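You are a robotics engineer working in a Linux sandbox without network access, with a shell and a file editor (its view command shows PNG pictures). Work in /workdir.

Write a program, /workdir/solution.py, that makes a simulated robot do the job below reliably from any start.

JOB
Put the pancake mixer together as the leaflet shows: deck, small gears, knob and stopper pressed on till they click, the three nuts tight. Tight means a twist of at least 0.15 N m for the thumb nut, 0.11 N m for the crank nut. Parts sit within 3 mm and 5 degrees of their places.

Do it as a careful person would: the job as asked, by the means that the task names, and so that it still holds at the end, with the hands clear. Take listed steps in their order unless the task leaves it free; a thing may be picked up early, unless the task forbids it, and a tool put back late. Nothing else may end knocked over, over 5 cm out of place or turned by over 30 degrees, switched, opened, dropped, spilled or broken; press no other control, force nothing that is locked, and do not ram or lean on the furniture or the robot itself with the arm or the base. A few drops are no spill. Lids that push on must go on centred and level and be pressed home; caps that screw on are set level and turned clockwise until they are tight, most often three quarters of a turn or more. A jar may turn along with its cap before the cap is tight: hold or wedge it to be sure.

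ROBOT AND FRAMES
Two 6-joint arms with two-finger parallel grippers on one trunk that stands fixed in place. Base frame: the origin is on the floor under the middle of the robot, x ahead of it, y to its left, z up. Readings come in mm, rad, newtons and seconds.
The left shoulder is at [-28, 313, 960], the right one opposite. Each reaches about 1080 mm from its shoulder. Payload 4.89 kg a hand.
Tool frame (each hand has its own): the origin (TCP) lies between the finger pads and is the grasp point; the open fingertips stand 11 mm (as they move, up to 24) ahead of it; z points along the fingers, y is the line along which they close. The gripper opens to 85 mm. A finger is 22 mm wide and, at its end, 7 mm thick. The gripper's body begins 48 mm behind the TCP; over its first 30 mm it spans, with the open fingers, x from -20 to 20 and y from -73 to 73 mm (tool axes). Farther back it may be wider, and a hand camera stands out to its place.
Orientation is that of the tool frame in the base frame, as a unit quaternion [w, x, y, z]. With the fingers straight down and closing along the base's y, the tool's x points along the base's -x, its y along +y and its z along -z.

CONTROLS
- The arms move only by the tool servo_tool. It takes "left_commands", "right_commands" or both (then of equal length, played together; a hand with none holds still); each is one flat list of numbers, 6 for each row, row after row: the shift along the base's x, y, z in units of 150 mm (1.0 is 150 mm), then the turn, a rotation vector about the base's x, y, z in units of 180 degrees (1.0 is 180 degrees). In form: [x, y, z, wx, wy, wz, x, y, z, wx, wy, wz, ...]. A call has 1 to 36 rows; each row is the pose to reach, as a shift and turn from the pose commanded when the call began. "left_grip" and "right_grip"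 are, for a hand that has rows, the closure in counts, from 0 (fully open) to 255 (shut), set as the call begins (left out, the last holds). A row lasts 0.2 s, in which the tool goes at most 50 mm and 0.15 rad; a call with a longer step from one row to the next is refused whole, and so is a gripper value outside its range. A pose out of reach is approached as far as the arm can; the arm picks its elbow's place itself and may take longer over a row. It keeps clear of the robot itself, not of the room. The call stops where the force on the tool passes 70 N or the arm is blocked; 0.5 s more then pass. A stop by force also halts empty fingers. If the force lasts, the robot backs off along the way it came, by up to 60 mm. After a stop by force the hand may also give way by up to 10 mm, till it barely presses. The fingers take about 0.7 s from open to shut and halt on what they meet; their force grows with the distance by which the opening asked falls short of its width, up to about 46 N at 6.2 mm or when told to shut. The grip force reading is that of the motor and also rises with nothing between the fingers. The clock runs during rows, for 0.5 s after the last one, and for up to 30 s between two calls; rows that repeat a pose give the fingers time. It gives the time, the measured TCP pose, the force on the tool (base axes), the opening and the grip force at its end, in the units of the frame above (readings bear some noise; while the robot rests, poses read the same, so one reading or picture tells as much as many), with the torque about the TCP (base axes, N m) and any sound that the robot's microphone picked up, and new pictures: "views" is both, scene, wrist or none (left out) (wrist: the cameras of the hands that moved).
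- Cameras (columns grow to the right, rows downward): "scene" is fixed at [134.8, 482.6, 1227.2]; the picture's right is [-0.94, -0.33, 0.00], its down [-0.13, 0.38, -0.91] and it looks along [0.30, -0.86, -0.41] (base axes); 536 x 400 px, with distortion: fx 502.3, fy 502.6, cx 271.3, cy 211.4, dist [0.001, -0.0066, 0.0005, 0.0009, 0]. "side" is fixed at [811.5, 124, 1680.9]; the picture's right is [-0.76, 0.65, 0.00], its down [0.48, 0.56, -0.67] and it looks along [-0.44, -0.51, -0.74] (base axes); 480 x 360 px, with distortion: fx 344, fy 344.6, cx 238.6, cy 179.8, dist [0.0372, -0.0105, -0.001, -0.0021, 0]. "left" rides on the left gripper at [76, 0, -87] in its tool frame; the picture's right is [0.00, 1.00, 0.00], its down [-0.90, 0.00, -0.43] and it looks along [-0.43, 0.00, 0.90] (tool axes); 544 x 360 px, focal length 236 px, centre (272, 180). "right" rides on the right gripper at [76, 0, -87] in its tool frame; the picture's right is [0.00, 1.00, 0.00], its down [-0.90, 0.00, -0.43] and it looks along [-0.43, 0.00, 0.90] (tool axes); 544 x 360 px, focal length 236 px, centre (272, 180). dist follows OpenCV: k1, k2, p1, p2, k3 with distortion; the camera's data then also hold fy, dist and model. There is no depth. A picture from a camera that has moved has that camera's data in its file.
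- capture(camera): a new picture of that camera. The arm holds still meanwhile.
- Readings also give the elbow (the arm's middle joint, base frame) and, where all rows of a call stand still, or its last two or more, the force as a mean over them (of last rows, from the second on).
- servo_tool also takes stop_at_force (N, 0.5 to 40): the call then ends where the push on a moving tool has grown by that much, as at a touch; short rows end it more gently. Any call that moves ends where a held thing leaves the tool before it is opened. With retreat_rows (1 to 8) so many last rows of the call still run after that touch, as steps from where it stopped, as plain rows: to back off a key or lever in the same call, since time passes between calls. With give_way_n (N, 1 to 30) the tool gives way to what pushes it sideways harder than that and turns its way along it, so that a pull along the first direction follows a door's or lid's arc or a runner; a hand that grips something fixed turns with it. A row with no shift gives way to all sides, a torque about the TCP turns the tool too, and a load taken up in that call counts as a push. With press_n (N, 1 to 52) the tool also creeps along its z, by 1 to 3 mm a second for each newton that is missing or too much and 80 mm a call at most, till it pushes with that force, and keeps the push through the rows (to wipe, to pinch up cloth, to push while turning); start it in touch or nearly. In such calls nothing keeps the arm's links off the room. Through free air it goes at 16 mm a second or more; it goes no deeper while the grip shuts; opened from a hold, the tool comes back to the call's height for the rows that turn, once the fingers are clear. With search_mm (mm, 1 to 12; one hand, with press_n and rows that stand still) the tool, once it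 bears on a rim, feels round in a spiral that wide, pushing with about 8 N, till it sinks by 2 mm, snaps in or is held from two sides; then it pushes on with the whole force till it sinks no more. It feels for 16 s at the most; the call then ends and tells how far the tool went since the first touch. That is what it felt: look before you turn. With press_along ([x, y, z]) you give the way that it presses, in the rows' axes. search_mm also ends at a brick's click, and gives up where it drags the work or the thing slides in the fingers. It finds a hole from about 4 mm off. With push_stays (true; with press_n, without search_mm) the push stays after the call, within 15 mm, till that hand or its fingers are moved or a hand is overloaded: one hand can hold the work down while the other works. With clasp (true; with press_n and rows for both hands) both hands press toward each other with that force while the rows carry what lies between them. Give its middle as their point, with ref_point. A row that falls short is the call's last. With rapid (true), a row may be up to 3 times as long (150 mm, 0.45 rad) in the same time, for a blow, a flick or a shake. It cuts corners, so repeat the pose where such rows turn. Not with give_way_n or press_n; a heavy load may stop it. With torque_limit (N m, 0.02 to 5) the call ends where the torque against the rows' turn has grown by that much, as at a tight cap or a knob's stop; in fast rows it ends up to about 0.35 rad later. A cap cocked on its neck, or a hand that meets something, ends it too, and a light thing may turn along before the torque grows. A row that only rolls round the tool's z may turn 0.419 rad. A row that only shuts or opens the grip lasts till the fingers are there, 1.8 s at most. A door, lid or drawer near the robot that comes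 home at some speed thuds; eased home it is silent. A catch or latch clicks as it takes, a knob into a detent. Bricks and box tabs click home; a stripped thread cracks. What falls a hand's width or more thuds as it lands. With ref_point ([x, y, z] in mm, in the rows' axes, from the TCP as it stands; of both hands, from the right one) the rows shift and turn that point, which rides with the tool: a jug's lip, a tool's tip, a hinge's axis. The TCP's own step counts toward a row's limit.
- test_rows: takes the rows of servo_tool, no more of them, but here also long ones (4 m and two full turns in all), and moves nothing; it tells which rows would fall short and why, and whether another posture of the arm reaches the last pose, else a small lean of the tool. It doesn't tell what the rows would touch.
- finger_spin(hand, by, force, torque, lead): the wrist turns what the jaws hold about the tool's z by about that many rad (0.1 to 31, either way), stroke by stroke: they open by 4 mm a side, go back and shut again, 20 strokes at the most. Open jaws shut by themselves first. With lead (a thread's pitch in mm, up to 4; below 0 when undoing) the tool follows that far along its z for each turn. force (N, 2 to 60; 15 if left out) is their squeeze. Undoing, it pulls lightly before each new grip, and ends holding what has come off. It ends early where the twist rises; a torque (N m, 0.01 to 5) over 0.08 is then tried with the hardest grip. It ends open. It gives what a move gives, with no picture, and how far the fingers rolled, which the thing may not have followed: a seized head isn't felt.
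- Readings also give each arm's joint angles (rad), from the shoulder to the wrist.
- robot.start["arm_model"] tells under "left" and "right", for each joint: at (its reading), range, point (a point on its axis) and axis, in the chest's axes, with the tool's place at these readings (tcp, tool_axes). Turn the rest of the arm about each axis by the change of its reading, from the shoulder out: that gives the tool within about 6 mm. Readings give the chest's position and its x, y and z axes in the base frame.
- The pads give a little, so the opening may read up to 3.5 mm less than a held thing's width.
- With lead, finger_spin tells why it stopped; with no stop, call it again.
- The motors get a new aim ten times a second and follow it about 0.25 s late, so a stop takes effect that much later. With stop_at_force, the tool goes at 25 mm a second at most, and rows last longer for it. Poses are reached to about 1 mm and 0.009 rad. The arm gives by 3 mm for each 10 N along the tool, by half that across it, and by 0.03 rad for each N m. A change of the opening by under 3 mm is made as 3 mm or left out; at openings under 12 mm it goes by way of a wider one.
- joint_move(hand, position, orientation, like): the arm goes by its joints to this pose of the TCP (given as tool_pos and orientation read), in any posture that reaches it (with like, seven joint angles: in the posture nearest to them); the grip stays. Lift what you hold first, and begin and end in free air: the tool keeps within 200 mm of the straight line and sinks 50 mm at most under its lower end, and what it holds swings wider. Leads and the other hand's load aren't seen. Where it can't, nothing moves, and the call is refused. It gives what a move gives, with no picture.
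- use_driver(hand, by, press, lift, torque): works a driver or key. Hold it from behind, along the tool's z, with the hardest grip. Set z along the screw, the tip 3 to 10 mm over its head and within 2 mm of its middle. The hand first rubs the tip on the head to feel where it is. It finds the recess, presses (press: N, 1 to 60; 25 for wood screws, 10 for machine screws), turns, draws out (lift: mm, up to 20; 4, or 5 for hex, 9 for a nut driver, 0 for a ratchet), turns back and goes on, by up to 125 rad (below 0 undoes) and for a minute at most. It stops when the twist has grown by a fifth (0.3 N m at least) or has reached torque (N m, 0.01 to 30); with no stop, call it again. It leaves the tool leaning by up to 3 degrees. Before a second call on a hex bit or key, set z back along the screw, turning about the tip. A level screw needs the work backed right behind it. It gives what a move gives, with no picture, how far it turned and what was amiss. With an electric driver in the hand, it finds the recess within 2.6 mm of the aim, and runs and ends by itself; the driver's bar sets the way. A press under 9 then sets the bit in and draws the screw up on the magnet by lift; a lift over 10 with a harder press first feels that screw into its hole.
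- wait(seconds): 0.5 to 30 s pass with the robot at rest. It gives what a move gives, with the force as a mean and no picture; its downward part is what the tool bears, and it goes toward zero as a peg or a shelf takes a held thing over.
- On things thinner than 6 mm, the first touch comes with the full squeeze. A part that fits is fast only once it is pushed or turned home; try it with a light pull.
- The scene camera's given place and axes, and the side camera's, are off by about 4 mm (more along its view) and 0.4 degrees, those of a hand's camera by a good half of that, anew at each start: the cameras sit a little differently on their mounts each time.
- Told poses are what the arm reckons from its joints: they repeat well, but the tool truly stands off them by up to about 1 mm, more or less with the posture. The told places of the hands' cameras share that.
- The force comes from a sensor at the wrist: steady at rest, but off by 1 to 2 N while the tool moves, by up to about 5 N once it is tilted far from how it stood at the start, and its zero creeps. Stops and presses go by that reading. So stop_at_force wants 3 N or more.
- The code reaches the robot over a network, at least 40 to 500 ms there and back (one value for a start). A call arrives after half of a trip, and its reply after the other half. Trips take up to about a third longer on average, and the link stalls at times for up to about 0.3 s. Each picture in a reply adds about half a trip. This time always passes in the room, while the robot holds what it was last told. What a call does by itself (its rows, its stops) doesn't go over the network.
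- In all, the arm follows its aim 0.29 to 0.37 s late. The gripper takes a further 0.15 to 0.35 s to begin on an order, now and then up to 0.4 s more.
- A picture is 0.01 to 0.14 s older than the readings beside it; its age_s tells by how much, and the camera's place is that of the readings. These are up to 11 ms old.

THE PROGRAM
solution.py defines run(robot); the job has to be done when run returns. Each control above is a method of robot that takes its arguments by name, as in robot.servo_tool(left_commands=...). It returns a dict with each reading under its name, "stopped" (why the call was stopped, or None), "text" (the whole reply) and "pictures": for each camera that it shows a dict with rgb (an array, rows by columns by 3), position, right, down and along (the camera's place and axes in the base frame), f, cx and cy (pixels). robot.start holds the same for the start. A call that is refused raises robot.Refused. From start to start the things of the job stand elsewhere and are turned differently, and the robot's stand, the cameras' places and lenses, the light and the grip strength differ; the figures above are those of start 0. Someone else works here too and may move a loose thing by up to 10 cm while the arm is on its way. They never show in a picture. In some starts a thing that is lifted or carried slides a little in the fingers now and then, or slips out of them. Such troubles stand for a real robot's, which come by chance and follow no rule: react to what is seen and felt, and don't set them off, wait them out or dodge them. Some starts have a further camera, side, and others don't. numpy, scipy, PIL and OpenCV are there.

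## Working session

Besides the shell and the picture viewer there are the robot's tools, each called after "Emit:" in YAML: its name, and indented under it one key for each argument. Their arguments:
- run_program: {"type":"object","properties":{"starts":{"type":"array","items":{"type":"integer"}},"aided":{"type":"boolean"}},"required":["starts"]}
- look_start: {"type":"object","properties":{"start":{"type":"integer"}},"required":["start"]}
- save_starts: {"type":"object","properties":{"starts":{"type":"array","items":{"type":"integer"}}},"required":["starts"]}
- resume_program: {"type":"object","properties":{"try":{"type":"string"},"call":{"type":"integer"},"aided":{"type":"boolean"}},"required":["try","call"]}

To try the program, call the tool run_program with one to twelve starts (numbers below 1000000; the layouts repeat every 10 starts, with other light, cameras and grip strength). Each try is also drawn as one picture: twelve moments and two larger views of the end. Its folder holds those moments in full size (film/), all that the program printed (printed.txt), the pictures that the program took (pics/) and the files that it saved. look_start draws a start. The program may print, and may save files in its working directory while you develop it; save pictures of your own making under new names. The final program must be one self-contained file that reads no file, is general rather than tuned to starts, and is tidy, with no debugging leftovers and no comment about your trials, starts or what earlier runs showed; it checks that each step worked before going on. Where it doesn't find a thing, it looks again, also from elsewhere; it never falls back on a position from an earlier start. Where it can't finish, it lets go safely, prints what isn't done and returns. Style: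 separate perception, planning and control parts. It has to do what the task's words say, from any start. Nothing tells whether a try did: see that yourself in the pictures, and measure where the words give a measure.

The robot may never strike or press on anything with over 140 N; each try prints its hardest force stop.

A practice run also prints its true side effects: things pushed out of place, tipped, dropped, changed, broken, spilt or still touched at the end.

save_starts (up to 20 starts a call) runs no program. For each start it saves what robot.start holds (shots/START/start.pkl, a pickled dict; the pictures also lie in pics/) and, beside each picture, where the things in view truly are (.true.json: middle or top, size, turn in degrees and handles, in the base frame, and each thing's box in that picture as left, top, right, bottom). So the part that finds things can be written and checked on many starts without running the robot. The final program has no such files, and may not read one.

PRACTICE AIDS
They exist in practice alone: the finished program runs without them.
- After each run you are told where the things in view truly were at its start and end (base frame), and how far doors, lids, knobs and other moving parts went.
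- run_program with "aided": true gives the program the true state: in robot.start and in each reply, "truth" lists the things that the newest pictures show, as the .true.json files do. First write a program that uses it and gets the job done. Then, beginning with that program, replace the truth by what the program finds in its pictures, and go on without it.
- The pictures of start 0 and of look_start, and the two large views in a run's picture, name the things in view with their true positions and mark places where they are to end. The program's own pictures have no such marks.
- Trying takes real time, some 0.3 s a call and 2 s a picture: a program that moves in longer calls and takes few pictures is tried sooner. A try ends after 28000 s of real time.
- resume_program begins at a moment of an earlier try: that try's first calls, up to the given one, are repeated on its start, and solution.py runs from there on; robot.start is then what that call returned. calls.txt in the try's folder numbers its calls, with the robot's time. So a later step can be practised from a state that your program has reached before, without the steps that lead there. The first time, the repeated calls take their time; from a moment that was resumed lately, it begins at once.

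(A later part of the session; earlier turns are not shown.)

```bash
cd /workdir && cat src/10_shapes.py src/12_gripper.py src/15_parts.py src/20_fit.py
```

```text
# ======================================================================================
# Shapes
# ======================================================================================


@dataclass(frozen=True)
class Lathe:
    """A round body, given by (height, radius) pairs. `to` sweeps its axis along a line, `spread` over a rectangle."""
    profile: tuple
    at: tuple = (0, 0)
    to: tuple = None
    taper: float = 0.0
    spread: tuple = None
    teeth: int = 0
    coloured: bool = True
    airy: bool = False

    def tooth(self, bearing):
        """How far the outline lies inside the circle of the teeth's tips."""
        if not self.teeth:
            return 0.0
        phase = np.abs(wrap(bearing * self.teeth)) / np.pi
        return -np.interp(phase, (0.2, 0.8), (0, 4.5))

    def distance(self, points):
        heights, radii = np.array(self.profile, float).T
        x, y, z = points[..., 0] - self.at[0], points[..., 1] - self.at[1], points[..., 2]
        radius = np.interp(z, heights, radii)
        if self.to:
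            dx, dy = np.subtract(self.to, self.at)
            share = np.clip((x * dx + y * dy) / (dx * dx + dy * dy), 0, 1)
            x, y, radius = x - share * dx, y - share * dy, radius + share * self.taper
        if self.spread:
            x, y = np.maximum(np.abs(x) - self.spread[0], 0), np.maximum(np.abs(y) - self.spread[1], 0)
        if self.teeth:
            radius = radius + self.tooth(np.arctan2(y, x))
        side, end = np.hypot(x, y) - radius, np.maximum(heights[0] - z, z - heights[-1])
        return np.where((side > 0) & (end > 0), np.hypot(side, end), np.maximum(side, end))

    def ends(self):
        """The corners of the swept axis, each with what it adds to the radius."""
        if self.spread:
            return [(corner, 0.0) for corner in np.unique(grid((-1, 1), (-1, 1)) * self.spread, axis=0)]
        return [(self.at, 0.0)] + ([(self.to, self.taper)] if self.to else [])

    def outline(self, height, radius, spacing):
        """Evenly spaced points around the body at one height, with their tangents."""
        bearings = np.linspace(-np.pi, np.pi, 1441)
        ring = np.c_[np.cos(bearings), np.sin(bearings)]
        circles = np.array([centre + ring * np.reshape(radius + extra + self.tooth(bearings), (-1, 1))
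                            for centre, extra in self.ends()])
        line = circles[np.sum(circles * ring, -1).argmax(0), np.arange(len(ring))]
        line = np.vstack([line[:-1], line[:1]])
        length = np.r_[0, np.cumsum(np.linalg.norm(np.diff(line, axis=0), axis=1))]
        marks = np.linspace(0, length[-1], max(12, int(length[-1] / spacing)), endpoint=False)

        def along(s):
            return np.column_stack([np.interp(s % length[-1], length, c) for c in line.T] + [np.full(len(s), height)])

        return along(marks), unit(along(marks + 0.2) - along(marks - 0.2))

    def creases(self):
        """The profile's corners that show as edges."""
        line = np.array(self.profile, float)
        steps = np.diff(line, axis=0)
        bends = angle(steps[:-1], steps[1:]) > rad(25)
        return [] if self.airy else line[np.r_[True, bends, True]]

    def flanks(self, eye, spacing):
        """Points on the lines along which the body's side turns away from the eye, with their tangents."""
        found = []
        for (centre, extra), sign in itertools.product([] if self.teeth else self.ends(), (-1, 1)):
            offset, line = eye[:2] - centre, []
            for (low, below), (high, above) in zip(self.profile, self.profile[1:]):
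                slope = (above - below) / (high - low)
                cosine = (below + extra + slope * (eye[2] - low)) / max(np.hypot(*offset), 1e-6)
                bearing = np.arctan2(offset[1], offset[0]) + sign * np.arccos(np.clip(cosine, -1, 1))
                is_side = high - low > 1
                line += [(low, below, bearing, is_side and abs(cosine) < 0.95), (high, above, bearing, is_side)]
            for index, (a, b) in enumerate(zip(line, line[1:])):
                if a[3] and (index % 2 == 0 or line[index + 2][3] and (a[0], a[1]) not in map(tuple, self.creases())):
                    count = int(np.hypot(b[0] - a[0], a[1] * (b[2] - a[2])) / spacing + 0.5)
                    height, radius, bearing = np.linspace(a[:3], b[:3], 2 * count + 1).T
                    points = np.c_[centre + (radius + extra)[:, None] * np.c_[np.cos(bearing), np.sin(bearing)], height]
                    found.append((points[1::2], unit(points[2::2] - points[:-1:2])))
        return found


class Shape:
    """Bodies less holes. `period` is the yaw after which it looks the same (0 if round).

    `skin` holds points all over it; `core` is the middle of the bodies that have the part's colour.
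    """

    def __init__(self, bodies, holes=(), period=0.0, spacing=2.0):
        self.bodies, self.holes, self.period, self.spacing = list(bodies), list(holes), period, spacing
        slices = [(b, pair) for b in self.bodies for pair in zip(b.profile, b.profile[1:]) if pair[1][0] - pair[0][0] > 0.1]
        self.hulls = [np.vstack([b.outline(*corner, max(spacing, corner[1] / 4))[0] for corner in pair])
                      for b, pair in slices]
        self.tinted = [hull for hull, (b, _) in zip(self.hulls, slices) if b.coloured]
        self.skin = np.vstack([b.outline(z, np.interp(z, *np.array(b.profile).T), 5.0)[0] for b in self.bodies
                               for z in np.union1d(np.array(b.profile)[:, 0],
                                                   np.arange(b.profile[0][0], b.profile[-1][0], 6.0))])
        low, high = self.skin.min(0), self.skin.max(0)
        self.middle, self.half_size, self.height = (low + high) / 2, (high - low) / 2, high[2]
        self.radius = np.linalg.norm(self.skin - self.middle, axis=1).max()
        tinted = np.vstack(self.tinted)
        self.core = (tinted.min(0) + tinted.max(0)) / 2
        self.core_radius = np.linalg.norm(tinted - self.core, axis=1).max()
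        rims = [lathe.outline(*corner, spacing) for lathe in self.bodies + self.holes for corner in lathe.creases()]
        points, tangents = (np.vstack(column) for column in zip(*rims))
        real = (np.abs(self.distance(points)) < 0.15) | (self._hollow(points) < 0.15)
        self.rims = points[real], tangents[real]

    def _hollow(self, points):
        return np.min([np.full(points.shape[:-1], np.inf)] + [hole.distance(points) for hole in self.holes], axis=0)

    def distance(self, points, airy=True):
        """Signed distance from the surface, with the holes filled; `airy` counts wire cages as solid."""
        return np.min([b.distance(points) for b in self.bodies if airy or not b.airy], axis=0)

    def hides(self, points, eye, depth=0.25):
        """Which points are hidden from the eye by this shape; all in the shape's frame."""
        rays = unit(eye - points)
        closest = np.sum((self.middle - points) * rays, 1)
        miss = np.linalg.norm(points + closest[:, None] * rays - self.middle, axis=1)
        hidden = np.zeros(len(points), bool)
        near = (miss < self.radius) & (closest > -self.radius)
        if near.any():
            begin = np.maximum(closest[near] - self.radius, 0)[:, None]
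            steps = begin + 0.8 + 2 * self.radius * np.linspace(0, 1, int(12 + self.radius / 2)) ** 1.6
            probes = points[near, None] + steps[..., None] * rays[near, None]
            solid = self.distance(probes, airy=False) < -depth
            if self.holes:
                solid[solid] = self._hollow(probes[solid]) > depth
            hidden[near] = solid.any(1)
        return hidden

    def edges(self, eye):
        """The edge points that an eye at this place sees, with their tangents."""
        far = np.linalg.norm(eye - self.middle)
        return self._edges(tuple(np.round((eye - self.middle) / far * 12)), round(5 * np.log(far)))

    @functools.lru_cache(maxsize=3000)
    def _edges(self, direction, log_distance):
        eye = self.middle + unit(direction) * np.exp(log_distance / 5)
        flanks = [line for body in self.bodies for line in body.flanks(eye, self.spacing)]
        points, tangents = self.rims
        if flanks:
            extra, directions = (np.vstack(column) for column in zip(*flanks))
            real = np.abs(self.distance(extra)) < 0.15
            points, tangents = np.vstack([points, extra[real]]), np.vstack([tangents, directions[real]])
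        seen = ~self.hides(points, eye)
        return points[seen], tangents[seen]


def rod(low, high, radius, **more):
    return Lathe(((low, radius), (high, radius)), **more)


def steps(*levels, **more):
    """A body of stacked cylinders, each given as (low, high, radius)."""
    return Lathe(tuple(corner for low, high, r in levels for corner in ((low + 1e-3, r), (high, r))), **more)


OPEN = 85.0


def box_corners(box):
    return grid(*box)


def box_points(box, spacing):
    """Points all over the faces of a box, given by its ranges in x, y and z."""
    points = grid(*(np.linspace(low, high, 2 + int((high - low) / spacing)) for low, high in box))
    return points[np.isclose(points[:, :, None], np.array(box, float)).any((1, 2))]


def fingertip(opening):
    """How far the fingertips stand ahead of the TCP; the fingers swing on links."""
    link = 57.15
    return 24 - link + np.sqrt(link ** 2 - (opening / 2 - 5.8) ** 2)


def gripper_boxes(opening):
    """Boxes that cover the fingers and boxes that cover the rest of the hand, in the tool frame."""
    half, tip = opening / 2, fingertip(opening)
    wide = max(half + 32, 62)
    finger = [((-11, 11), (half, half + 7), (tip - 37.5, tip)),
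              ((-7.5, 7.5), (half + 7, half + 13), (tip - 30, tip - 5.5)),
              ((-13.5, 13.5), (half + 7, half + 20), (tip - 40, tip - 30)),
              ((-20, 20), (half + 1, half + 32), (tip - 58, tip - 38))]
    hand = [((-20, 20), (-wide, wide), (-80, -48)), ((-20, 20), (half + 1, wide), (-48, max(tip - 52, -47))),
            ((-20, 20), (-wide, -half - 1), (-48, max(tip - 52, -47))), ((-38, 38), (-55, 55), (-155, -80)),
            ((-60, -36), (-18, 18), (-114, -70)), ((38, 100), (-22, 22), (-120, -80))]
    return finger + [(x, (-y[1], -y[0]), z) for x, y, z in finger], hand


@functools.lru_cache(maxsize=None)
def gripper_points(opening):
    fingers, hand = gripper_boxes(opening)
    return np.vstack([box_points(b, 4 if i % 4 < 2 else 8) for i, b in enumerate(fingers)]), np.vstack([box_points(b, 14) for b in hand])


@functools.lru_cache(maxsize=None)
def tip_corners(opening):
    return grid((-11, 11), (-opening / 2 - 7, opening / 2 + 7), [fingertip(opening)])

# ======================================================================================
# The things of the job
# ======================================================================================

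TABLE = 740.0
BOARD_TOP = TABLE + 8.7


@dataclass(frozen=True)
class Band:
    """A place where the pads can close on a part. `across` is the bearing of the closing line, if it matters."""
    height: float
    width: float
    at: tuple = (0, 0)
    across: float = None


@dataclass(frozen=True, eq=False)
class Kind:
    """A sort of thing. `leans` are the tilts (degrees) from which a search for its pose begins.

    It is fitted with the pads on its first band and the fingertips at the height `tips`.
    """
    name: str
    shape: Shape
    colour: str
    count: int = 1
    leans: tuple = tuple(range(0, 181, 18))
    bands: tuple = ()
    tips: float = 0.0


BOARD = Kind("board", Shape([rod(0, 9, 14, spread=(121, 111))], period=np.pi, spacing=12), "blue")
CUP = Kind("cup", Shape([rod(0, 36, 18.2)], [rod(3, 36, 14)], spacing=2.5), "blue")
CUP_PLACES = ((-100, 90, 9), (-25, 90, 9))
BOWL = Kind("bowl", Shape([Lathe(((0, 72), (101, 85), (101.01, 87), (105, 87)))], [Lathe(((4, 70), (105, 81)))],
                          spacing=6), "cream")
DECK = Kind("deck",
            Shape([steps((0, 8, 80), (8, 12, 87)), steps((12, 62, 6), (62, 73, 3), coloured=False),
                   rod(12, 48, 3, at=(70, 0), coloured=False), rod(12, 48, 3, at=(-70, 0), coloured=False)],
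                  [rod(8, 12, 14.6, at=(42, 0)), rod(8, 12, 14.6, at=(-42, 0)), rod(8, 12, 12.6, at=(0, -60))],
                  period=2 * np.pi, spacing=4),
            "pale", leans=(0,), bands=(Band(30, 12),), tips=15)
STOPPER = Kind("stopper", Shape([steps((0, 7.4, 12.2), (7.4, 10, 16), (10, 23, 8))]),
               "green", bands=(Band(17, 16), Band(8.5, 32)), tips=11.5)
BEATER = Kind("beater",
              Shape([steps((78, 87, 14), (87, 94.5, 17.9), (94.5, 106, 5)),
                     Lathe(((0, 8), (6, 12), (60, 12), (72, 3), (78, 3)), coloured=False, airy=True)], spacing=2.5),
              "dark", 2, leans=(0, 84), bands=(Band(101, 10), Band(90.5, 35.6), Band(48, 25)), tips=96.5)
SMALL_GEAR = Kind("small gear", Shape([rod(0, 12.3, 14, teeth=12)], [rod(0, 12.3, 5)], period=rad(30), spacing=1.5),
                  "orange", 2, leans=tuple(range(0, 91, 18)), bands=(Band(6.5, 23), Band(9.5, 23)), tips=2)
LARGE_GEAR = Kind("large gear",
                  Shape([rod(0, 8, 11), rod(8, 19.8, 32, teeth=30), steps((19.8, 37.3, 11), (37.3, 50, 9))], [rod(0, 50, 6.2)],
                        period=rad(12)),
                  "orange", bands=(Band(30, 22), Band(13, 59)), tips=22)
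COVER = Kind("cover",
             Shape([rod(0, 24.7, 38, spread=(46, 0)), rod(24.7, 36.4, 17)],
                   [rod(0, 22, 35, spread=(46, 0)), rod(22, 36.4, 11.4), rod(22, 24.7, 3.5, at=(70, 0)),
                    rod(22, 24.7, 3.5, at=(-70, 0))], period=np.pi, spacing=4),
             "red", leans=(0, 12, 180), bands=(Band(31, 34), Band(14, 76, across=np.pi / 2)), tips=25.5)
THUMB_NUT = Kind("thumb nut", Shape([rod(0, 4, 8), Lathe(((4, 11.9), (13.7, 11.9), (16, 11.1)))], [rod(0, 10, 3)], spacing=1.5),
                 "dark", 2, bands=(Band(10, 24),), tips=4.5)
CRANK = Kind("crank arm",
             Shape([rod(0, 12, 15, to=(55, 0), taper=-4.5), rod(12, 28, 4.9, at=(55, 0), coloured=False)],
                   [rod(0, 12, 9.3)], period=2 * np.pi, spacing=2.5),
             "red", leans=(0, 22, 85, 160),
             bands=(Band(6, 30, across=np.pi / 2), Band(6, 26, (25, 0), np.pi / 2), Band(21, 10, (55, 0))), tips=1.5)
CRANK_NUT = Kind("crank nut", Shape([Lathe(((0, 13.4), (3, 13.4), (4.5, 12.2), (13.7, 12.1), (16, 11.2)))], [rod(0, 10, 3)], spacing=1.5),
                 "pale", bands=(Band(10, 24),), tips=4.5)
KNOB = Kind("knob", Shape([Lathe(((0, 9.9), (8, 12.3), (20, 13.5), (25, 12.8), (29.7, 11.1)))], [rod(0, 16, 5)], spacing=1.5),
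            "tan", bands=(Band(19, 26.5),), tips=10)
LARGEST_FIRST = (DECK, COVER, LARGE_GEAR, CRANK, BEATER, KNOB, STOPPER, SMALL_GEAR, THUMB_NUT, CRANK_NUT)


@dataclass(eq=False)
class Thing:
    kind: Kind
    pose: np.ndarray
    fitted: bool = False

    @property
    def shape(self):
        return self.kind.shape

    @property
    def place(self):
        return apply(self.pose, self.shape.core)

    def distance(self, points):
        return self.shape.distance(apply(inverse(self.pose), points))

    def hides(self, points, eye):
        back = inverse(self.pose)
        return self.shape.hides(apply(back, points), apply(back, eye), depth=0.0)

# ======================================================================================
# Perception: pictures and the fitting of shapes to them
# ======================================================================================


def sample(image, pixels):
    """Bilinear samples of an image at an array of (column, row) places."""
    if not pixels.size:
        return np.zeros(pixels.shape[:-1] + image.shape[2:], np.float32)
    flat = pixels.reshape(len(pixels), -1, 2).astype(np.float32)
    values = cv2.remap(image, flat[..., 0], flat[..., 1], cv2.INTER_LINEAR, borderMode=cv2.BORDER_REPLICATE)
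    return values.reshape(pixels.shape[:-1] + image.shape[2:])


class Lens:
    """A pinhole camera at a pose whose axes are the picture's right, its down and the way it looks."""

    def __init__(self, camera, focal, centre):
        self.camera, self.focal, self.centre = camera, focal, np.array(centre, float)

    @property
    def eye(self):
        return self.camera[:3, 3]

    def depth(self, points):
        return (points - self.eye) @ self.camera[:3, 2]

    def project(self, points):
        local = (points - self.eye) @ self.camera[:3, :3]
        return self.centre + self.focal * local[..., :2] / np.maximum(local[..., 2:], 1.0)

    def rays(self, pixels):
        flat = (np.asarray(pixels, float) - self.centre) / self.focal
        return unit(np.concatenate([flat, np.ones_like(flat[..., :1])], -1)) @ self.camera[:3, :3].T

    def at_height(self, pixels, height):
        rays = self.rays(pixels)
        return self.eye + rays * ((height - self.eye[2]) / np.minimum(rays[..., 2:], -1e-3))


class View(Lens):
    """A picture of the hand camera. `free` marks the pixels that the gripper does not cover."""

    def __init__(self, rgb, tool, mount, focal, centre, free):
        super().__init__(tool @ mount, focal, centre)
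        self.tool, self.layers = tool, {}
        self.image = cv2.GaussianBlur(rgb.astype(np.float32), (0, 0), 0.6)
        self.free = free.astype(np.float32)
        self.free[:3] = self.free[-3:] = self.free[:, :3] = self.free[:, -3:] = 0
        self.floor = 0.25 * np.percentile(self.image, 80)

    def shows(self, points):
        return sample(self.free, self.project(points)) > 0.99

    def trace(self, points, tangents):
        """Where edge points fall in the picture, and the directions across the edge there."""
        pixels = self.project(points)
        along = unit(self.project(points + 0.1 * tangents) - pixels)
        return pixels, np.c_[-along[:, 1], along[:, 0]]

    def find_edges(self, pixels, normals, reach):
        """For each place: how far along its normal the nearest clear edge lies, and that edge's contrast."""
        across = np.arange(-reach - 1.0, reach + 1.01, 0.5)
        sideways = np.array([-0.7, 0.0, 0.7])[:, None, None] * np.c_[normals[:, 1], -normals[:, 0]][:, None, None]
        lines = pixels[:, None, None] + across[:, None] * normals[:, None, None] + sideways
        profile = sample(self.image, lines).mean(1)
        slope = np.linalg.norm(profile[:, 2:] - profile[:, :-2], axis=-1)
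        contrast = slope / (profile[:, 1:-1].mean(-1) + self.floor)
        peaks = (slope[:, 1:-1] >= slope[:, :-2]) & (slope[:, 1:-1] > slope[:, 2:])
        merit = peaks * np.sqrt(contrast[:, 1:-1]) * np.exp(-0.5 * (across[2:-2] / (0.8 * reach)) ** 2)
        best, rows = merit.argmax(1) + 1, np.arange(len(pixels))
        before, peak, after = (slope[rows, best + k] for k in (-1, 0, 1))
        offset = across[1:-1][best] + 0.25 * (before - after) / np.minimum(before - 2 * peak + after, -1e-6)
        found = merit.max(1) > 0
        return np.where(found, offset, 0.0), np.where(found, contrast[rows, best], 0.0)


def visible_edges(thing, view, others=()):
    """The thing's edge points and tangents that show in the view, in the thing's frame."""
    points, tangents = thing.shape.edges(apply(inverse(thing.pose), view.eye))
    world = apply(thing.pose, points)
    seen = view.shows(world) & (view.depth(world) > 20)
    for other in others:
        seen[seen] = ~other.hides(world[seen], view.eye)
    return points[seen], tangents[seen]


def edge_terms(placed, view, points, tangents, reach):
    """Edge points in the world, their offsets in pixels, their weights, and how a shift moves them."""
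    world = apply(placed, points)
    pixels, normals = view.trace(world, tangents @ placed[:3, :3].T)
    offsets, contrast = view.find_edges(pixels, normals, reach)
    weights = np.clip((contrast - 0.015) / 0.1, 0, 1) / (1 + (offsets / (0.3 * reach)) ** 2)
    flat = (pixels - view.centre) / view.focal
    gain = np.c_[normals, -np.sum(normals * flat, 1)] @ view.camera[:3, :3].T
    return world, offsets, weights, gain * (view.focal / view.depth(world))[:, None]


def twisted(placed, pivot, twist):
    """The pose after a shift twist[:3] and a turn twist[3:] about the pivot."""
    rotation = turn(twist[3:])
    return pose(pivot + twist[:3] + rotation @ (placed[:3, 3] - pivot), rotation @ placed[:3, :3])


def stiffness(axes, shifts, turns):
    """A prior's information matrix, from its spreads along and about the given axes."""
    matrix = np.zeros((6, 6))
    matrix[:3, :3] = axes @ np.diag(np.power(shifts, -2.0)) @ axes.T
    matrix[3:, 3:] = axes @ np.diag(np.power(turns, -2.0)) @ axes.T
    return matrix


LOOSE = stiffness(np.eye(3), (20, 20, 20), (1, 1, 1))
SLIDING = stiffness(np.eye(3), (10, 10, 0.002), (2e-5, 2e-5, 0.2))


def refine(thing, views, others=(), reaches=(5, 3, 2), prior=LOOSE, pivot=None):
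    """The thing, moved till its edges lie on those of the views. The prior holds it to where it was."""
    anchor = placed = thing.pose
    pivot = thing.shape.core if pivot is None else pivot
    for reach in reaches:
        edges = [(view, *visible_edges(Thing(thing.kind, placed), view, others)) for view in views]
        edges = [entry for entry in edges if len(entry[1]) > 5]
        for _ in range(3 if edges else 0):
            middle = apply(placed, pivot)
            world, offsets, weights, gain = (np.concatenate(column) for column in
                                             zip(*(edge_terms(placed, *entry, reach) for entry in edges)))
            rows = np.c_[gain, np.cross(world - middle, gain)]
            drift = np.r_[middle - apply(anchor, pivot), turn_between(anchor, placed)]
            system = rows.T @ (rows * weights[:, None]) + prior + 0.05 * LOOSE
            if not thing.shape.period:
                system[3:, 3:] += 1e6 * np.outer(placed[:3, 2], placed[:3, 2])
            placed = twisted(placed, middle, np.linalg.solve(system, rows.T @ (weights * offsets) - prior @ drift))
    return Thing(thing.kind, placed)


class Compound:
    """Things that move as one, as a shape in the frame of the first. Those of the `telling` kinds give its edges."""

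    def __init__(self, things, telling):
        self.core, self.period = things[0].shape.core, things[0].shape.period
        self.parts, self.telling = [Thing(thing.kind, inverse(things[0].pose) @ thing.pose) for thing in things], telling

    def edges(self, eye):
        lines = []
        for part in (part for part in self.parts if part.kind in self.telling):
            points, tangents = part.shape.edges(apply(inverse(part.pose), eye))
            points, seen = apply(part.pose, points), np.ones(len(points), bool)
            for other in (other for other in self.parts if other is not part):
                seen[seen] = ~other.hides(points[seen], eye)
            lines.append((points[seen], tangents[seen] @ part.pose[:3, :3].T))
        return [np.vstack(column) for column in zip(*lines)]


class Tracing:
    """The edges of a thing just where one view shows them, as a shape by which it is found again in a like view."""

    def __init__(self, thing, view):
        self.core, self.period = thing.shape.core, thing.shape.period
        points, tangents = visible_edges(thing, view)
        world, offsets, weights, gain = edge_terms(thing.pose, view, points, tangents, 3)
        shown = apply(inverse(thing.pose), world + gain * (offsets / np.sum(gain ** 2, axis=1))[:, None])
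        self.lines = shown[weights > 0.3], tangents[weights > 0.3]

    def edges(self, _):
        return self.lines
```

```bash
cd /workdir && cat src/22_camera.py src/24_colour.py src/26_room.py src/28_recognise.py
```

```text
NOMINAL_MOUNT = pose((75.7, 0, -87.3), [[0, -0.9026, -0.4304], [1, 0, 0], [0, -0.4304, 0.9026]])


class HandCamera:
    """Turns the hand camera's pictures into views, and finds out how the camera really sits on the hand."""

    def __init__(self):
        self.mount = NOMINAL_MOUNT

    def view(self, picture, tool, opening):
        lens = Lens(self.mount, picture["f"], (picture["cx"] - 0.5, picture["cy"] - 0.5))
        covered = np.zeros(picture["rgb"].shape[:2], np.uint8)
        fingers, hand = gripper_boxes(opening)
        for box in fingers + hand[:3]:
            cv2.fillConvexPoly(covered, cv2.convexHull(np.int32(np.round(lens.project(box_corners(box))))), 1)
        return View(picture["rgb"], tool, self.mount, lens.focal, lens.centre, cv2.dilate(covered, np.ones((7, 7))) == 0)

    def calibrate(self, thing, views):
        """Fits the mount and the thing's pose together, to views from several sides; returns the thing."""
        placed = thing.pose
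        prior = np.diag([0.01] * 6 + [1.0] * 3 + [1e5] * 3)
        for reach in (7, 5, 3, 2, 2):
            edges = [(view, *visible_edges(Thing(thing.kind, placed), view)) for view in views]
            for _ in range(3):
                error = inverse(NOMINAL_MOUNT) @ self.mount
                system, pull = prior.copy(), -prior @ np.r_[np.zeros(6), error[:3, 3], turn_between(np.eye(4), error)]
                for view, points, tangents in (entry for entry in edges if len(entry[1]) > 5):
                    world, offsets, weights, gain = edge_terms(placed, view, points, tangents, reach)
                    axes = view.camera[:3, :3]
                    rows = np.c_[gain, np.cross(world - placed[:3, 3], gain),
                                 -gain @ axes, -np.cross(world - view.eye, gain) @ axes]
                    system += rows.T @ (rows * weights[:, None])
                    pull += rows.T @ (weights * offsets)
                step = np.linalg.solve(system, pull)
                placed = twisted(placed, placed[:3, 3], step[:6])
                self.mount = self.mount @ pose(step[6:9], turn(step[9:]))
                for view in views:
                    view.camera = view.tool @ self.mount
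        return Thing(thing.kind, placed)

# ======================================================================================
# Perception: colours and top views
# ======================================================================================


def ramp(value, low, high):
    return np.clip((value - low) / (high - low), 0, 1).astype(np.float32)


def white_of(views):
    """The colour that the white table has in this light."""
    shades = []
    for view in views:
        pixels = view.image[view.free > 0][::7]
        dimmest = pixels.min(1)
        low, high = np.percentile(dimmest, [80, 95])
        shades.append(np.median(pixels[(dimmest >= low) & (dimmest <= high)], axis=0))
    return np.median(shades, axis=0).astype(np.float32)


def paint(view, white):
    """Gives the view its layers: for each colour how much each pixel has of it, and where edges are."""
    rgb = view.image / white + 0.025
    red, blue = np.log(rgb[..., 0] / rgb[..., 1]), np.log(rgb[..., 2] / rgb[..., 1])
    warmth, light = red - blue, rgb.mean(-1)
    neutral = ramp(np.abs(warmth), 0.36, 0.2) * ramp(np.abs(red + blue), 0.5, 0.3)
    sheen = ramp(light, 0.65, 0.85)
    warm, bright_warm = (ramp(blue - 0.8 * more, -0.15, -0.3) * ramp(red + more, 0.05, 0.2) * ramp(red + blue, 0.45, 0.25)
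                         for more in (0, 0.1 * sheen))
    dx, dy = (cv2.Sobel(np.log(rgb + 0.15), cv2.CV_32F, *order, scale=0.125) for order in ((1, 0), (0, 1)))
    view.layers = {
        "blue": ramp(-warmth, 0.2, 0.4) * ramp(blue, 0.05, 0.15),
        "red": ramp(red, 0.3, 0.55) * ramp(red + blue, 0.25, 0.45),
        "green": ramp(red, -0.2, -0.4) * ramp(blue, -0.05, -0.25),
        "orange": bright_warm * ramp(warmth + 0.4 * sheen, 0.5, 0.9),
        "tan": warm * ramp(warmth, 1.25, 1.0),
        "cream": ramp(warmth, 0.08, 0.16) * ramp(warmth, 0.55, 0.4) * ramp(light, 0.2, 0.35),
        "dark": neutral * ramp(light, 0.46, 0.32),
        "pale": neutral * ramp(light, 0.36, 0.5),
        "white": ramp(light, 0.6, 0.75),
        "edges": ramp(np.sqrt((dx ** 2 + dy ** 2).mean(-1)), 0.008, 0.03)}
    return view


class Sheet:
    """A grid of square cells in a plane, on which the layers of several views can be compared."""

    def __init__(self, frame, xs, ys, step):
        self.frame, self.step = frame @ pose((xs[0], ys[0], 0)), step
        self.size = (int((xs[1] - xs[0]) / step) + 1, int((ys[1] - ys[0]) / step) + 1)

    def points(self, cells, height=0.0):
        cells = np.asarray(cells, float)
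        return apply(self.frame, np.concatenate([cells * self.step, np.full(cells.shape[:-1] + (1,), height)], -1))

    def everywhere(self, height=0.0):
        return self.points(np.stack(np.meshgrid(*map(np.arange, self.size)), -1), height)

    def peak(self, response, height=0.0):
        _, value, _, cell = cv2.minMaxLoc(response)
        return self.points(cell, height), value

    def homography(self, view, height=0.0):
        plane = np.column_stack([self.frame[:3, :2] * self.step, self.points((0, 0), height) - view.eye])
        lens = np.array([[view.focal, 0, view.centre[0]], [0, view.focal, view.centre[1]], [0, 0, 1]])
        return lens @ view.camera[:3, :3].T @ plane

    def warp(self, view, layer, height=0.0):
        """A layer of the view, laid out on the sheet."""
        return cv2.warpPerspective(layer, self.homography(view, height), self.size,
                                   flags=cv2.INTER_LINEAR | cv2.WARP_INVERSE_MAP)

    def as_seen(self, view, image):
        """An image on the sheet, as the view would show it."""
        return cv2.warpPerspective(np.float32(image), self.homography(view), view.free.shape[::-1])

    def mean(self, views, layers, height=0.0, weights=None):
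        """The mean of one layer from each view; cells that few views show count for less."""
        weights = [view.free for view in views] if weights is None else weights
        total = sum(self.warp(view, layer * weight, height) for view, layer, weight in zip(views, layers, weights))
        return total / (0.3 + sum(self.warp(view, weight, height) for view, weight in zip(views, weights)))

    def disc_mean(self, image, radius):
        reach = int(radius / self.step)
        kernel = (np.hypot(*np.mgrid[-reach:reach + 1, -reach:reach + 1]) <= radius / self.step).astype(np.float32)
        return cv2.filter2D(image, -1, kernel / kernel.sum(), borderType=cv2.BORDER_CONSTANT)

    def circles(self, views, radius, height, slack):
        """How much of a circle's outline the views show around each cell."""
        reach = int((radius + 3 * slack) / self.step)
        y, x = np.mgrid[-reach:reach + 1, -reach:reach + 1] * self.step
        ring = np.exp(-0.5 * ((np.hypot(x, y) - radius) / slack) ** 2 + 2j * np.arctan2(y, x))
        total, seen = 0j, 1.0
        for view in views:
            shown = cv2.erode(self.warp(view, view.free, height), np.ones((5, 5)))
            flat = self.warp(view, cv2.GaussianBlur(np.log(view.image[..., 0] + view.floor), (0, 0), 0.8), height)
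            slope = cv2.Sobel(flat, cv2.CV_32F, 1, 0) + 1j * cv2.Sobel(flat, cv2.CV_32F, 0, 1)
            total, seen = total + shown * slope ** 2 / (np.abs(slope) ** 2 + 0.02), seen + shown
        ring /= np.abs(ring).sum()
        return sum(cv2.filter2D(np.float32(part(total / seen)), -1, np.float32(part(ring))) for part in (np.real, np.imag))


def top_view(step, around=(650, -300), reach=(650, 900)):
    xs, ys = ((middle - half, middle + half) for middle, half in zip(around, reach))
    return Sheet(level((0, 0, TABLE)), xs, ys, step)

# ======================================================================================
# Perception: what stands on the table
# ======================================================================================

UPRIGHT = stiffness(np.eye(3), (20, 20, 0.05), (1e-4, 1e-4, 1))
TABLE_LENGTH = 1200.0
LEAFLET_HALF, LEAFLET_HEIGHT, LEAFLET_LEAN = 210.0, 265.0, rad(29.5)
LEAFLET = Kind("leaflet", Shape([rod(-1, 0, 1, spread=(209, 151))], period=2 * np.pi, spacing=10), "pale")
LEAFLET_FACE = pose(rotation=turn(EX * (np.pi / 2 - LEAFLET_LEAN))) @ level((0, 152, 0))
LEAFLET_RED_DRAWINGS = np.array([(-40, 58), (115, 58), (-84, 150)])


def edge_quality(thing, views, others=()):
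    """How well the thing's edges show in the views, from 0 to 1."""
    edges = [(view, *visible_edges(thing, view, others)) for view in views]
    weights = [edge_terms(thing.pose, *entry, 2)[2] for entry in edges if len(entry[1])]
    return np.concatenate(weights + [np.zeros(8)]).mean()


def find_boards(views):
    """The two blue boards."""
    sheet, boards = top_view(3), []
    blue = sheet.mean(views, [view.layers["blue"] for view in views], 9)
    joined = cv2.morphologyEx(np.uint8(blue > 0.5), cv2.MORPH_OPEN, np.ones((3, 3)))
    _, labels, stats, _ = cv2.connectedComponentsWithStats(cv2.dilate(joined, np.ones((15, 15))))
    for label in 1 + np.argsort(-stats[1:, cv2.CC_STAT_AREA])[:4]:
        middle, size, turned = cv2.minAreaRect(cv2.findNonZero(np.uint8(labels == label) * joined))
        if 210 < min(size) * sheet.step and max(size) * sheet.step < 320:
            guesses = [Thing(BOARD, level(sheet.points(middle), rad(turned + extra))) for extra in (0, 90)]
            fits = [refine(guess, views, reaches=(9, 5, 3), prior=UPRIGHT) for guess in guesses]
            boards.append(max(fits, key=lambda board: edge_quality(board, views)))
    return boards[:2]


def find_bowl(views, boards):
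    sheet = top_view(4, np.mean([board.place for board in boards], axis=0), (300, 300))
    cream = sheet.mean(views, [view.layers["cream"] for view in views], 70)
    place, response = sheet.peak(sheet.circles(views, 85, 105, 4) * (0.3 + sheet.disc_mean(cream, 75)))
    return refine(Thing(BOWL, level(place)), views, reaches=(6, 4, 2), prior=UPRIGHT)


def find_rim(views, around):
    """The middle of the mixer's round top."""
    sheet = top_view(3, around, (260, 260))
    return sheet.peak(sheet.circles(views, 87, 107, 3))[0]


def find_cups(views, boards):
    """The two cups that one of the boards carries."""
    pairs = [[refine(Thing(CUP, board.pose @ level((0, 0, 0), yaw) @ level(place)), views, reaches=(3, 2), prior=UPRIGHT)
              for place in CUP_PLACES] for board in boards for yaw in (0, np.pi)]
    return max(pairs, key=lambda pair: sum(edge_quality(cup, views) for cup in pair))


def find_leaflet(views, row):
    """The frame at the middle of the leaflet's lower edge, with y to its back; found by its red drawings."""
    across, up = LEAFLET_RED_DRAWINGS.T
    drawings = np.c_[across, up * np.sin(LEAFLET_LEAN), up * np.cos(LEAFLET_LEAN)]
    reds = [cv2.GaussianBlur(view.layers["red"], (0, 0), 6) - cv2.GaussianBlur(view.layers["red"], (0, 0), 20)
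            for view in views]
    feet = apply(row, grid(np.arange(-160, 161, 4), np.arange(70, 340, 4), [0]))
    best = (-np.inf, None)
    for yaw in yaw_of(row) + rad(np.arange(-24, 25, 2)):
        points = feet[:, None] + drawings @ turn(EZ * yaw).T
        match = sum(sample(red * view.free, view.project(points)).sum(1) for view, red in zip(views, reds))
        best = max(best, (match.max(), level(feet[match.argmax()], yaw)), key=lambda entry: entry[0])
    return best[1]


def refine_leaflet(leaflet, views):
    """The leaflet's frame, put right by the sheet's outline."""
    fits = [refine(Thing(LEAFLET, leaflet @ level((x, 0, 0), yaw) @ LEAFLET_FACE), views, reaches=(10, 7, 4, 3), prior=UPRIGHT)
            for x in (-14, 0, 14) for yaw in (0, 0.06)]
    return max(fits, key=lambda fit: edge_quality(fit, views)).pose @ inverse(LEAFLET_FACE)


def row_frame(boards, bowl, base):
    """The frame at the bowl whose x runs along the row of boards and whose y points away from the robot."""
    along = np.mean([wrap(yaw_of(board.pose) - yaw_of(boards[0].pose), np.pi / 2) for board in boards])
    line = boards[1].place - boards[0].place
    bearing = np.arctan2(line[1], line[0])
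    yaw = bearing + wrap(yaw_of(boards[0].pose) + along - bearing, np.pi / 2)
    if heading(yaw + np.pi / 2) @ (bowl.place - base) < 0:
        yaw += np.pi
    return level(bowl.pose[:3, 3], yaw)


def find_wall(views, row):
    """A frame on the wall at the table's right end, with x into the wall; found by the table's left edge."""
    best = (-np.inf, None)
    for yaw in yaw_of(row) + rad(np.arange(-9, 10)):
        sheet = Sheet(level(np.r_[row[:2, 3], TABLE], yaw), (-680, -460), (-100, 260), 3)
        shade = sheet.mean(views, [view.image.min(-1) for view in views]).mean(0)
        rise = shade[2:] - shade[:-2]
        best = max(best, (rise.max(), level(sheet.points((rise.argmax() + 1, 0)), yaw)), key=lambda entry: entry[0])
    return best[1] @ level((TABLE_LENGTH, 0, 0))


class Backdrop:
    """Tells where a picture shows the room or the leaflet, against which dull colours mean nothing."""

    def __init__(self, views, row, leaflet):
        self.table = top_view(5, row[:3, 3], (800, 800))
        top = np.uint8(self.table.mean(views, [np.maximum(v.layers["white"], v.layers["blue"]) for v in views]) > 0.5)
        top = cv2.morphologyEx(top, cv2.MORPH_OPEN, np.ones((3, 3)))
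        top = cv2.morphologyEx(top, cv2.MORPH_CLOSE, cv2.getStructuringElement(cv2.MORPH_ELLIPSE, (19, 19)))
        outline = max(cv2.findContours(top, cv2.RETR_EXTERNAL, cv2.CHAIN_APPROX_SIMPLE)[0], key=cv2.contourArea)
        self.top = cv2.erode(cv2.fillPoly(0 * top, [outline], 1), np.ones((3, 3)))
        self.leaflet = Sheet(leaflet @ LEAFLET_FACE, (-230, 230), (-167, 167), 5)

    def mark(self, view):
        view.layers["room"] = 1 - self.table.as_seen(view, self.top)
        view.layers["leaflet"] = self.leaflet.as_seen(view, np.ones(self.leaflet.size[::-1]))
        return view

# ======================================================================================
# Perception: finding the parts
# ======================================================================================


def silhouette(lens, hulls, placed, size):
    mask = np.zeros(size, np.uint8)
    for hull in hulls:
        corners = np.clip(lens.project(apply(placed, hull)), -2000, 2000)
        cv2.fillConvexPoly(mask, cv2.convexHull(np.int32(np.round(8 * corners))), 1, shift=3)
    return mask


def covered_by(things, view, margin=2):
    """The pixels of a view that these things fill."""
    mask = np.zeros(view.free.shape, np.uint8)
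    for thing in things:
        if view.depth(thing.place) > 30:
            mask |= silhouette(view, thing.shape.hulls, thing.pose, mask.shape)
    return cv2.dilate(mask, np.ones((2 * margin + 1,) * 2)).astype(np.float32)


def evidence(kind, view, known):
    """For each pixel: 1 where it has the kind's colour, -1 where it has not, 0 where that tells nothing."""
    layer = view.layers[kind.colour]
    rivals = [thing for thing in known if thing.kind is not BOARD and thing.kind.colour in LOOK_ALIKES[kind.colour]]
    signed = 2 * layer - 1
    if kind.colour == "pale":
        boards = [thing for thing in known if thing.kind is BOARD]
        on_blue = cv2.erode(covered_by(boards, view, 0), np.ones((5, 5)))
        signed = np.minimum(signed, on_blue)
        if kind is CRANK_NUT:
            rims = covered_by(boards, view) - on_blue
            busy = cv2.morphologyEx(view.layers["edges"] * (1 - rims), cv2.MORPH_CLOSE, np.ones((7, 7)))
            signed = np.where(on_blue > 0, signed, np.minimum(2 * layer - 1, 1.2 * busy - 0.2))
    doubt = np.max([covered_by(rivals, view)] + [view.layers[name] for name in BACKDROPS.get(kind.colour, ())], axis=0)
    return np.minimum(signed, 1 - 1.2 * doubt) * view.free


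BACKDROPS = {"dark": ("room",), "pale": ("room", "leaflet")}
LOOK_ALIKES = {"red": ("red",), "green": (), "orange": ("orange", "tan"), "tan": ("orange", "cream"),
               "dark": ("dark", "pale", "red", "orange"), "pale": ("pale", "dark", "blue", "cream", "red", "orange", "tan", "green")}


def likely_places(kind, views, known, sheet, allowed, floors, count):
    """The places where the views agree best on the kind's colour."""
    layers = [np.maximum(evidence(kind, view, known), 0) for view in views]
    core, radius = kind.shape.core[2], kind.shape.core_radius
    heights = [floor - TABLE + h for floor in floors for h in ((core, 15) if core > 40 else (core,))]
    responses = []
    for height in heights:
        agreed = sheet.mean(views, layers, height) ** 2
        if kind is DECK:
            responses.append(0.3 * sheet.disc_mean(agreed, radius) + sheet.circles(views, 87, height + 6, 4))
        else:
            responses.append(sheet.disc_mean(agreed, 0.7 * radius) - 0.5 * sheet.disc_mean(agreed, 2 * radius))
    response, levels = np.max(responses, 0) * allowed, np.argmax(responses, 0)
    cells, places = sheet.everywhere(), []
    while len(places) < count and response.max() > 0.04:
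        row, column = np.unravel_index(response.argmax(), response.shape)
        places.append(sheet.points((column, row), heights[levels[row, column]]))
        response[np.linalg.norm(cells[..., :2] - places[-1][:2], axis=-1) < 1.3 * radius] = 0
    return places


class Window(Lens):
    """The evidence of one view around a place, on a scale that suits the part."""
    SIZE = 96

    def __init__(self, kind, view, place, known):
        scale = self.SIZE / (3 * kind.shape.core_radius + 36) * view.depth(place) / view.focal
        shift = self.SIZE / 2 - scale * view.project(place)
        super().__init__(view.camera, view.focal * scale, view.centre * scale + shift)
        self.evidence = cv2.warpAffine(evidence(kind, view, known), np.c_[scale * np.eye(2), shift], (self.SIZE,) * 2)

    def outline(self, thing):
        return silhouette(self, thing.shape.tinted, thing.pose, self.evidence.shape)


def stances(kind):
    """The orientations from which a search for the part's pose begins."""
    period = kind.shape.period
    yaws = np.arange(0, period - 0.01, rad(15)) if period > 1 else [0.0]
    for lean in rad(kind.leans):
        count = max(1, int(round((36 if kind is BEATER else 20) * np.sin(lean))))
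        for bearing, yaw in itertools.product(np.arange(count) * 2 * np.pi / count, yaws):
            yield turn(heading(bearing) * lean) @ turn(EZ * yaw)


def meeting_point(lenses, pixels, near):
    """Where the rays through one pixel of each lens meet."""
    system, pull = 0.01 * np.eye(3), 0.01 * near
    for lens, pixel in zip(lenses, pixels):
        across = np.eye(3) - np.outer(*[lens.rays(pixel)] * 2)
        system, pull = system + across, pull + across @ lens.eye
    return np.linalg.solve(system, pull)


def centroid(mask, otherwise):
    moments = cv2.moments(np.float32(mask))
    return np.array([moments["m10"], moments["m01"]]) / moments["m00"] if moments["m00"] > 3 else otherwise


def colour_match(thing, windows):
    """How well the thing's outline covers its colour: 1 at best, and less if that colour runs on around it."""
    inside = around = area = 0.0
    for window in windows:
        mask = window.outline(thing)
        inside += np.sum(window.evidence * mask)
        around += np.sum(np.maximum(window.evidence, 0) * (cv2.dilate(mask, np.ones((13, 13))) - mask))
        area += mask.sum()
    return (inside - 0.7 * around) / max(area, 1)


def slide_onto_colour(thing, windows):
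    """Shifts the thing, and turns it on the spot, for as long as its outline takes in more of its colour."""
    def score(placed):
        return sum(np.sum(window.evidence * window.outline(Thing(thing.kind, placed))) for window in windows)

    shape, placed = thing.shape, thing.pose
    best = score(placed)
    for size in (0.12, 0.05):
        for nudge in size * np.diag([shape.core_radius] * 3 + [1] * 3)[[0, 1, 2] + [5] * int(shape.period > 1)]:
            for twist in (nudge, -nudge):
                while (found := score(moved := twisted(placed, apply(placed, shape.core), twist))) > best + 1:
                    best, placed = found, moved
    return Thing(thing.kind, placed)


def outline_guesses(kind, windows, place, count):
    """The few poses, each turned differently, whose outlines suit the windows best."""
    for _ in range(4):
        blobs = []
        for window in windows:
            disc = np.zeros(window.evidence.shape, np.float32)
            reach = 1.15 * kind.shape.core_radius * window.focal / window.depth(place)
            cv2.circle(disc, tuple(np.int32(np.round(window.project(place)))), int(reach), 1, -1)
            blobs.append(centroid(np.maximum(window.evidence, 0) * disc, window.project(place)))
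        place = meeting_point(windows, blobs, place)
    guesses = []
    for rotation in stances(kind):
        thing = Thing(kind, pose(place - rotation @ kind.shape.core, rotation))
        errors = [blob - centroid(window.outline(thing), blob) for window, blob in zip(windows, blobs)]
        middle = meeting_point(windows, [window.project(place) + e for window, e in zip(windows, errors)], place)
        thing.pose = shifted(thing.pose, middle - place)
        guesses.append((sum(np.sum(window.evidence * window.outline(thing)) for window in windows), thing))
    ranked = [thing for _, thing in sorted(guesses, key=lambda guess: -guess[0])]
    upright = [thing for thing in ranked if tilt_of(thing.pose) < 0.01]
    return [slide_onto_colour(thing, windows) for thing in dict.fromkeys(upright[:2] + ranked[:count])]


def levelled(thing, height):
    """The thing set upright, with its underside at the height."""
    rotation = swing(thing.pose[:3, 2], EZ) @ thing.pose[:3, :3]
    return Thing(thing.kind, pose(np.r_[(thing.place - rotation @ thing.shape.core)[:2], height], rotation))


def turned_over(thing):
    """The other pose that a part with two like faces may be said to have."""
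    return thing.pose @ pose((0, 0, thing.shape.height), turn(EX * np.pi))


def laid_down(beater, known):
    """The beater resting on its collar and on the end of its cage, whose wires show too poorly to tell its tilt."""
    along, collar = unit(beater.pose[:3, 2] * (1, 1, 0)), apply(beater.pose, (0, 0, 90.5))
    ends = np.array([collar, collar - 82 * along]) * (1, 1, 0) + (TABLE + 4) * EZ
    on_board = np.any([board.distance(ends) < 0 for board in known if board.kind is BOARD], axis=0)
    ends[:, 2] = np.where(on_board, BOARD_TOP, TABLE) + (17.9, 12.8)
    rotation = swing(EZ, ends[0] - ends[1])
    return Thing(BEATER, pose(ends[0] - rotation @ (0, 0, 90.5), rotation))


def with_best_phase(thing, views, others, **how):
    """Refines a gear from several turns of its teeth, and any other part as it is."""
    turns = np.arange(3) * thing.shape.period / 3 if 0 < thing.shape.period < 1 else [0.0]
    fits = [refine(Thing(thing.kind, thing.pose @ level((0, 0, 0), yaw)), views, others, **how) for yaw in turns]
    return max(fits, key=lambda fit: edge_quality(fit, views, others)) if len(fits) > 1 else fits[0]


def gap_below(thing, known):
    """How far the thing floats above whatever could carry it; negative if it is sunk into something."""
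    skin = apply(thing.pose, thing.shape.skin)
    carriers = [other for other in known if other.kind is BOARD or other.fitted and other.kind is not BOWL]
    return min([skin[:, 2].min() - TABLE] + [other.distance(skin).min() for other in carriers])


def views_of(place, views, known, count):
    """The nearest views that show a place."""
    point = np.reshape(place, (1, 3))
    clear = [view for view in views if view.shows(point)[0] and view.depth(place) > 50
             and not any(other.hides(point, view.eye)[0] for other in known if other.kind is not BOARD)]
    return sorted(clear, key=lambda view: np.linalg.norm(view.eye - place) ** 2 / view.depth(place))[:count]


def recognise(kind, place, views, known, floors):
    """The best pose of such a part near the place, and a merit that is about 1 or more for a true find."""
    views = views_of(place, views, known, 4)
    if len(views) < 2:
        return None, -np.inf
    windows = [Window(kind, view, place, known) for view in views]
    others = [other for other in known if other.kind is not BOARD and other.distance(place) < 90]
    if kind is DECK:
        round_ones = [refine(Thing(kind, level(place - kind.shape.core, yaw)), views, reaches=(8, 5)) for yaw in (0, 2, 4)]
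        start = max(round_ones, key=lambda thing: edge_quality(thing, views))
        turned = [Thing(kind, start.pose @ level((0, 0, 0), yaw)) for yaw in rad(np.arange(0, 360, 4))]
        guesses = sorted(turned, key=lambda thing: -edge_quality(thing, views[:2]))[:4]
    else:
        guesses = outline_guesses(kind, windows, place, 40 if kind.shape.radius < 20 else 12)
    fits = [with_best_phase(guess, views, others, reaches=(4, 3, 2)) for guess in guesses]
    merits = [edge_quality(fit, views, others) + colour_match(fit, windows) * 0.6
              - 0.03 * max(0, abs(gap_below(fit, known)) - 2.5) for fit in fits]
    for fit in [fits[index] for index in np.argsort(merits)[-3:]]:
        resting = [levelled(fit, floor) for floor in floors if tilt_of(fit.pose) < rad(12)]
        resting += [laid_down(fit, known)] if kind is BEATER and abs(fit.pose[2, 2]) < 0.3 else []
        for guess in (guess for guess in resting if abs(guess.place[2] - fit.place[2]) < 4.5):
            fits.append(with_best_phase(guess, views, others, reaches=(3, 2), prior=UPRIGHT))
            merits.append(edge_quality(fits[-1], views, others) + colour_match(fits[-1], windows) * 0.6 + 0.1)
    best = fits[np.argmax(merits)]
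    if kind is SMALL_GEAR and tilt_of(best.pose) > np.pi / 2:
        best.pose = turned_over(best)
    return best, max(merits)


def is_missing(thing, views, known):
    """Whether views that would show the thing show hardly any of its colour there."""
    windows = [Window(thing.kind, view, thing.place, known) for view in views_of(thing.place, views, known, 3)]
    shown = [np.sum(window.evidence * mask) / max(mask.sum(), 1) for window in windows for mask in [window.outline(thing)]]
    return bool(shown) and shown[-1] < -0.45


def riding_on(moved, carrier, things):
    """The things as they stand when their carrier has moved."""
    return [Thing(thing.kind, moved.pose @ inverse(carrier.pose) @ thing.pose) for thing in things]


def slid_pose(load, view):
    """The load's pose in the tool frame. It is the known one unless another suits the view clearly better."""
    traced = Thing(replace(load.kind, shape=load.tracing), view.tool @ load.held)
    down = view.tool[:3, :3] @ (-view.tool[2, :3] * (1, 0, 1))
    prior = stiffness(view.tool[:3, :3], (1, 0.1, 2), (0.002, 0.1, 0.03))
    fits = [refine(Thing(traced.kind, shifted(traced.pose, by * down)), [view], (), (4, 3, 2), prior, load.pinched)
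            for by in np.arange(0, load.slack + 6, 2.5)]
    best = max(fits, key=lambda fit: edge_quality(fit, [view]))
    return inverse(view.tool) @ best.pose if edge_quality(best, [view]) > 1.15 * edge_quality(traced, [view]) else load.held
```

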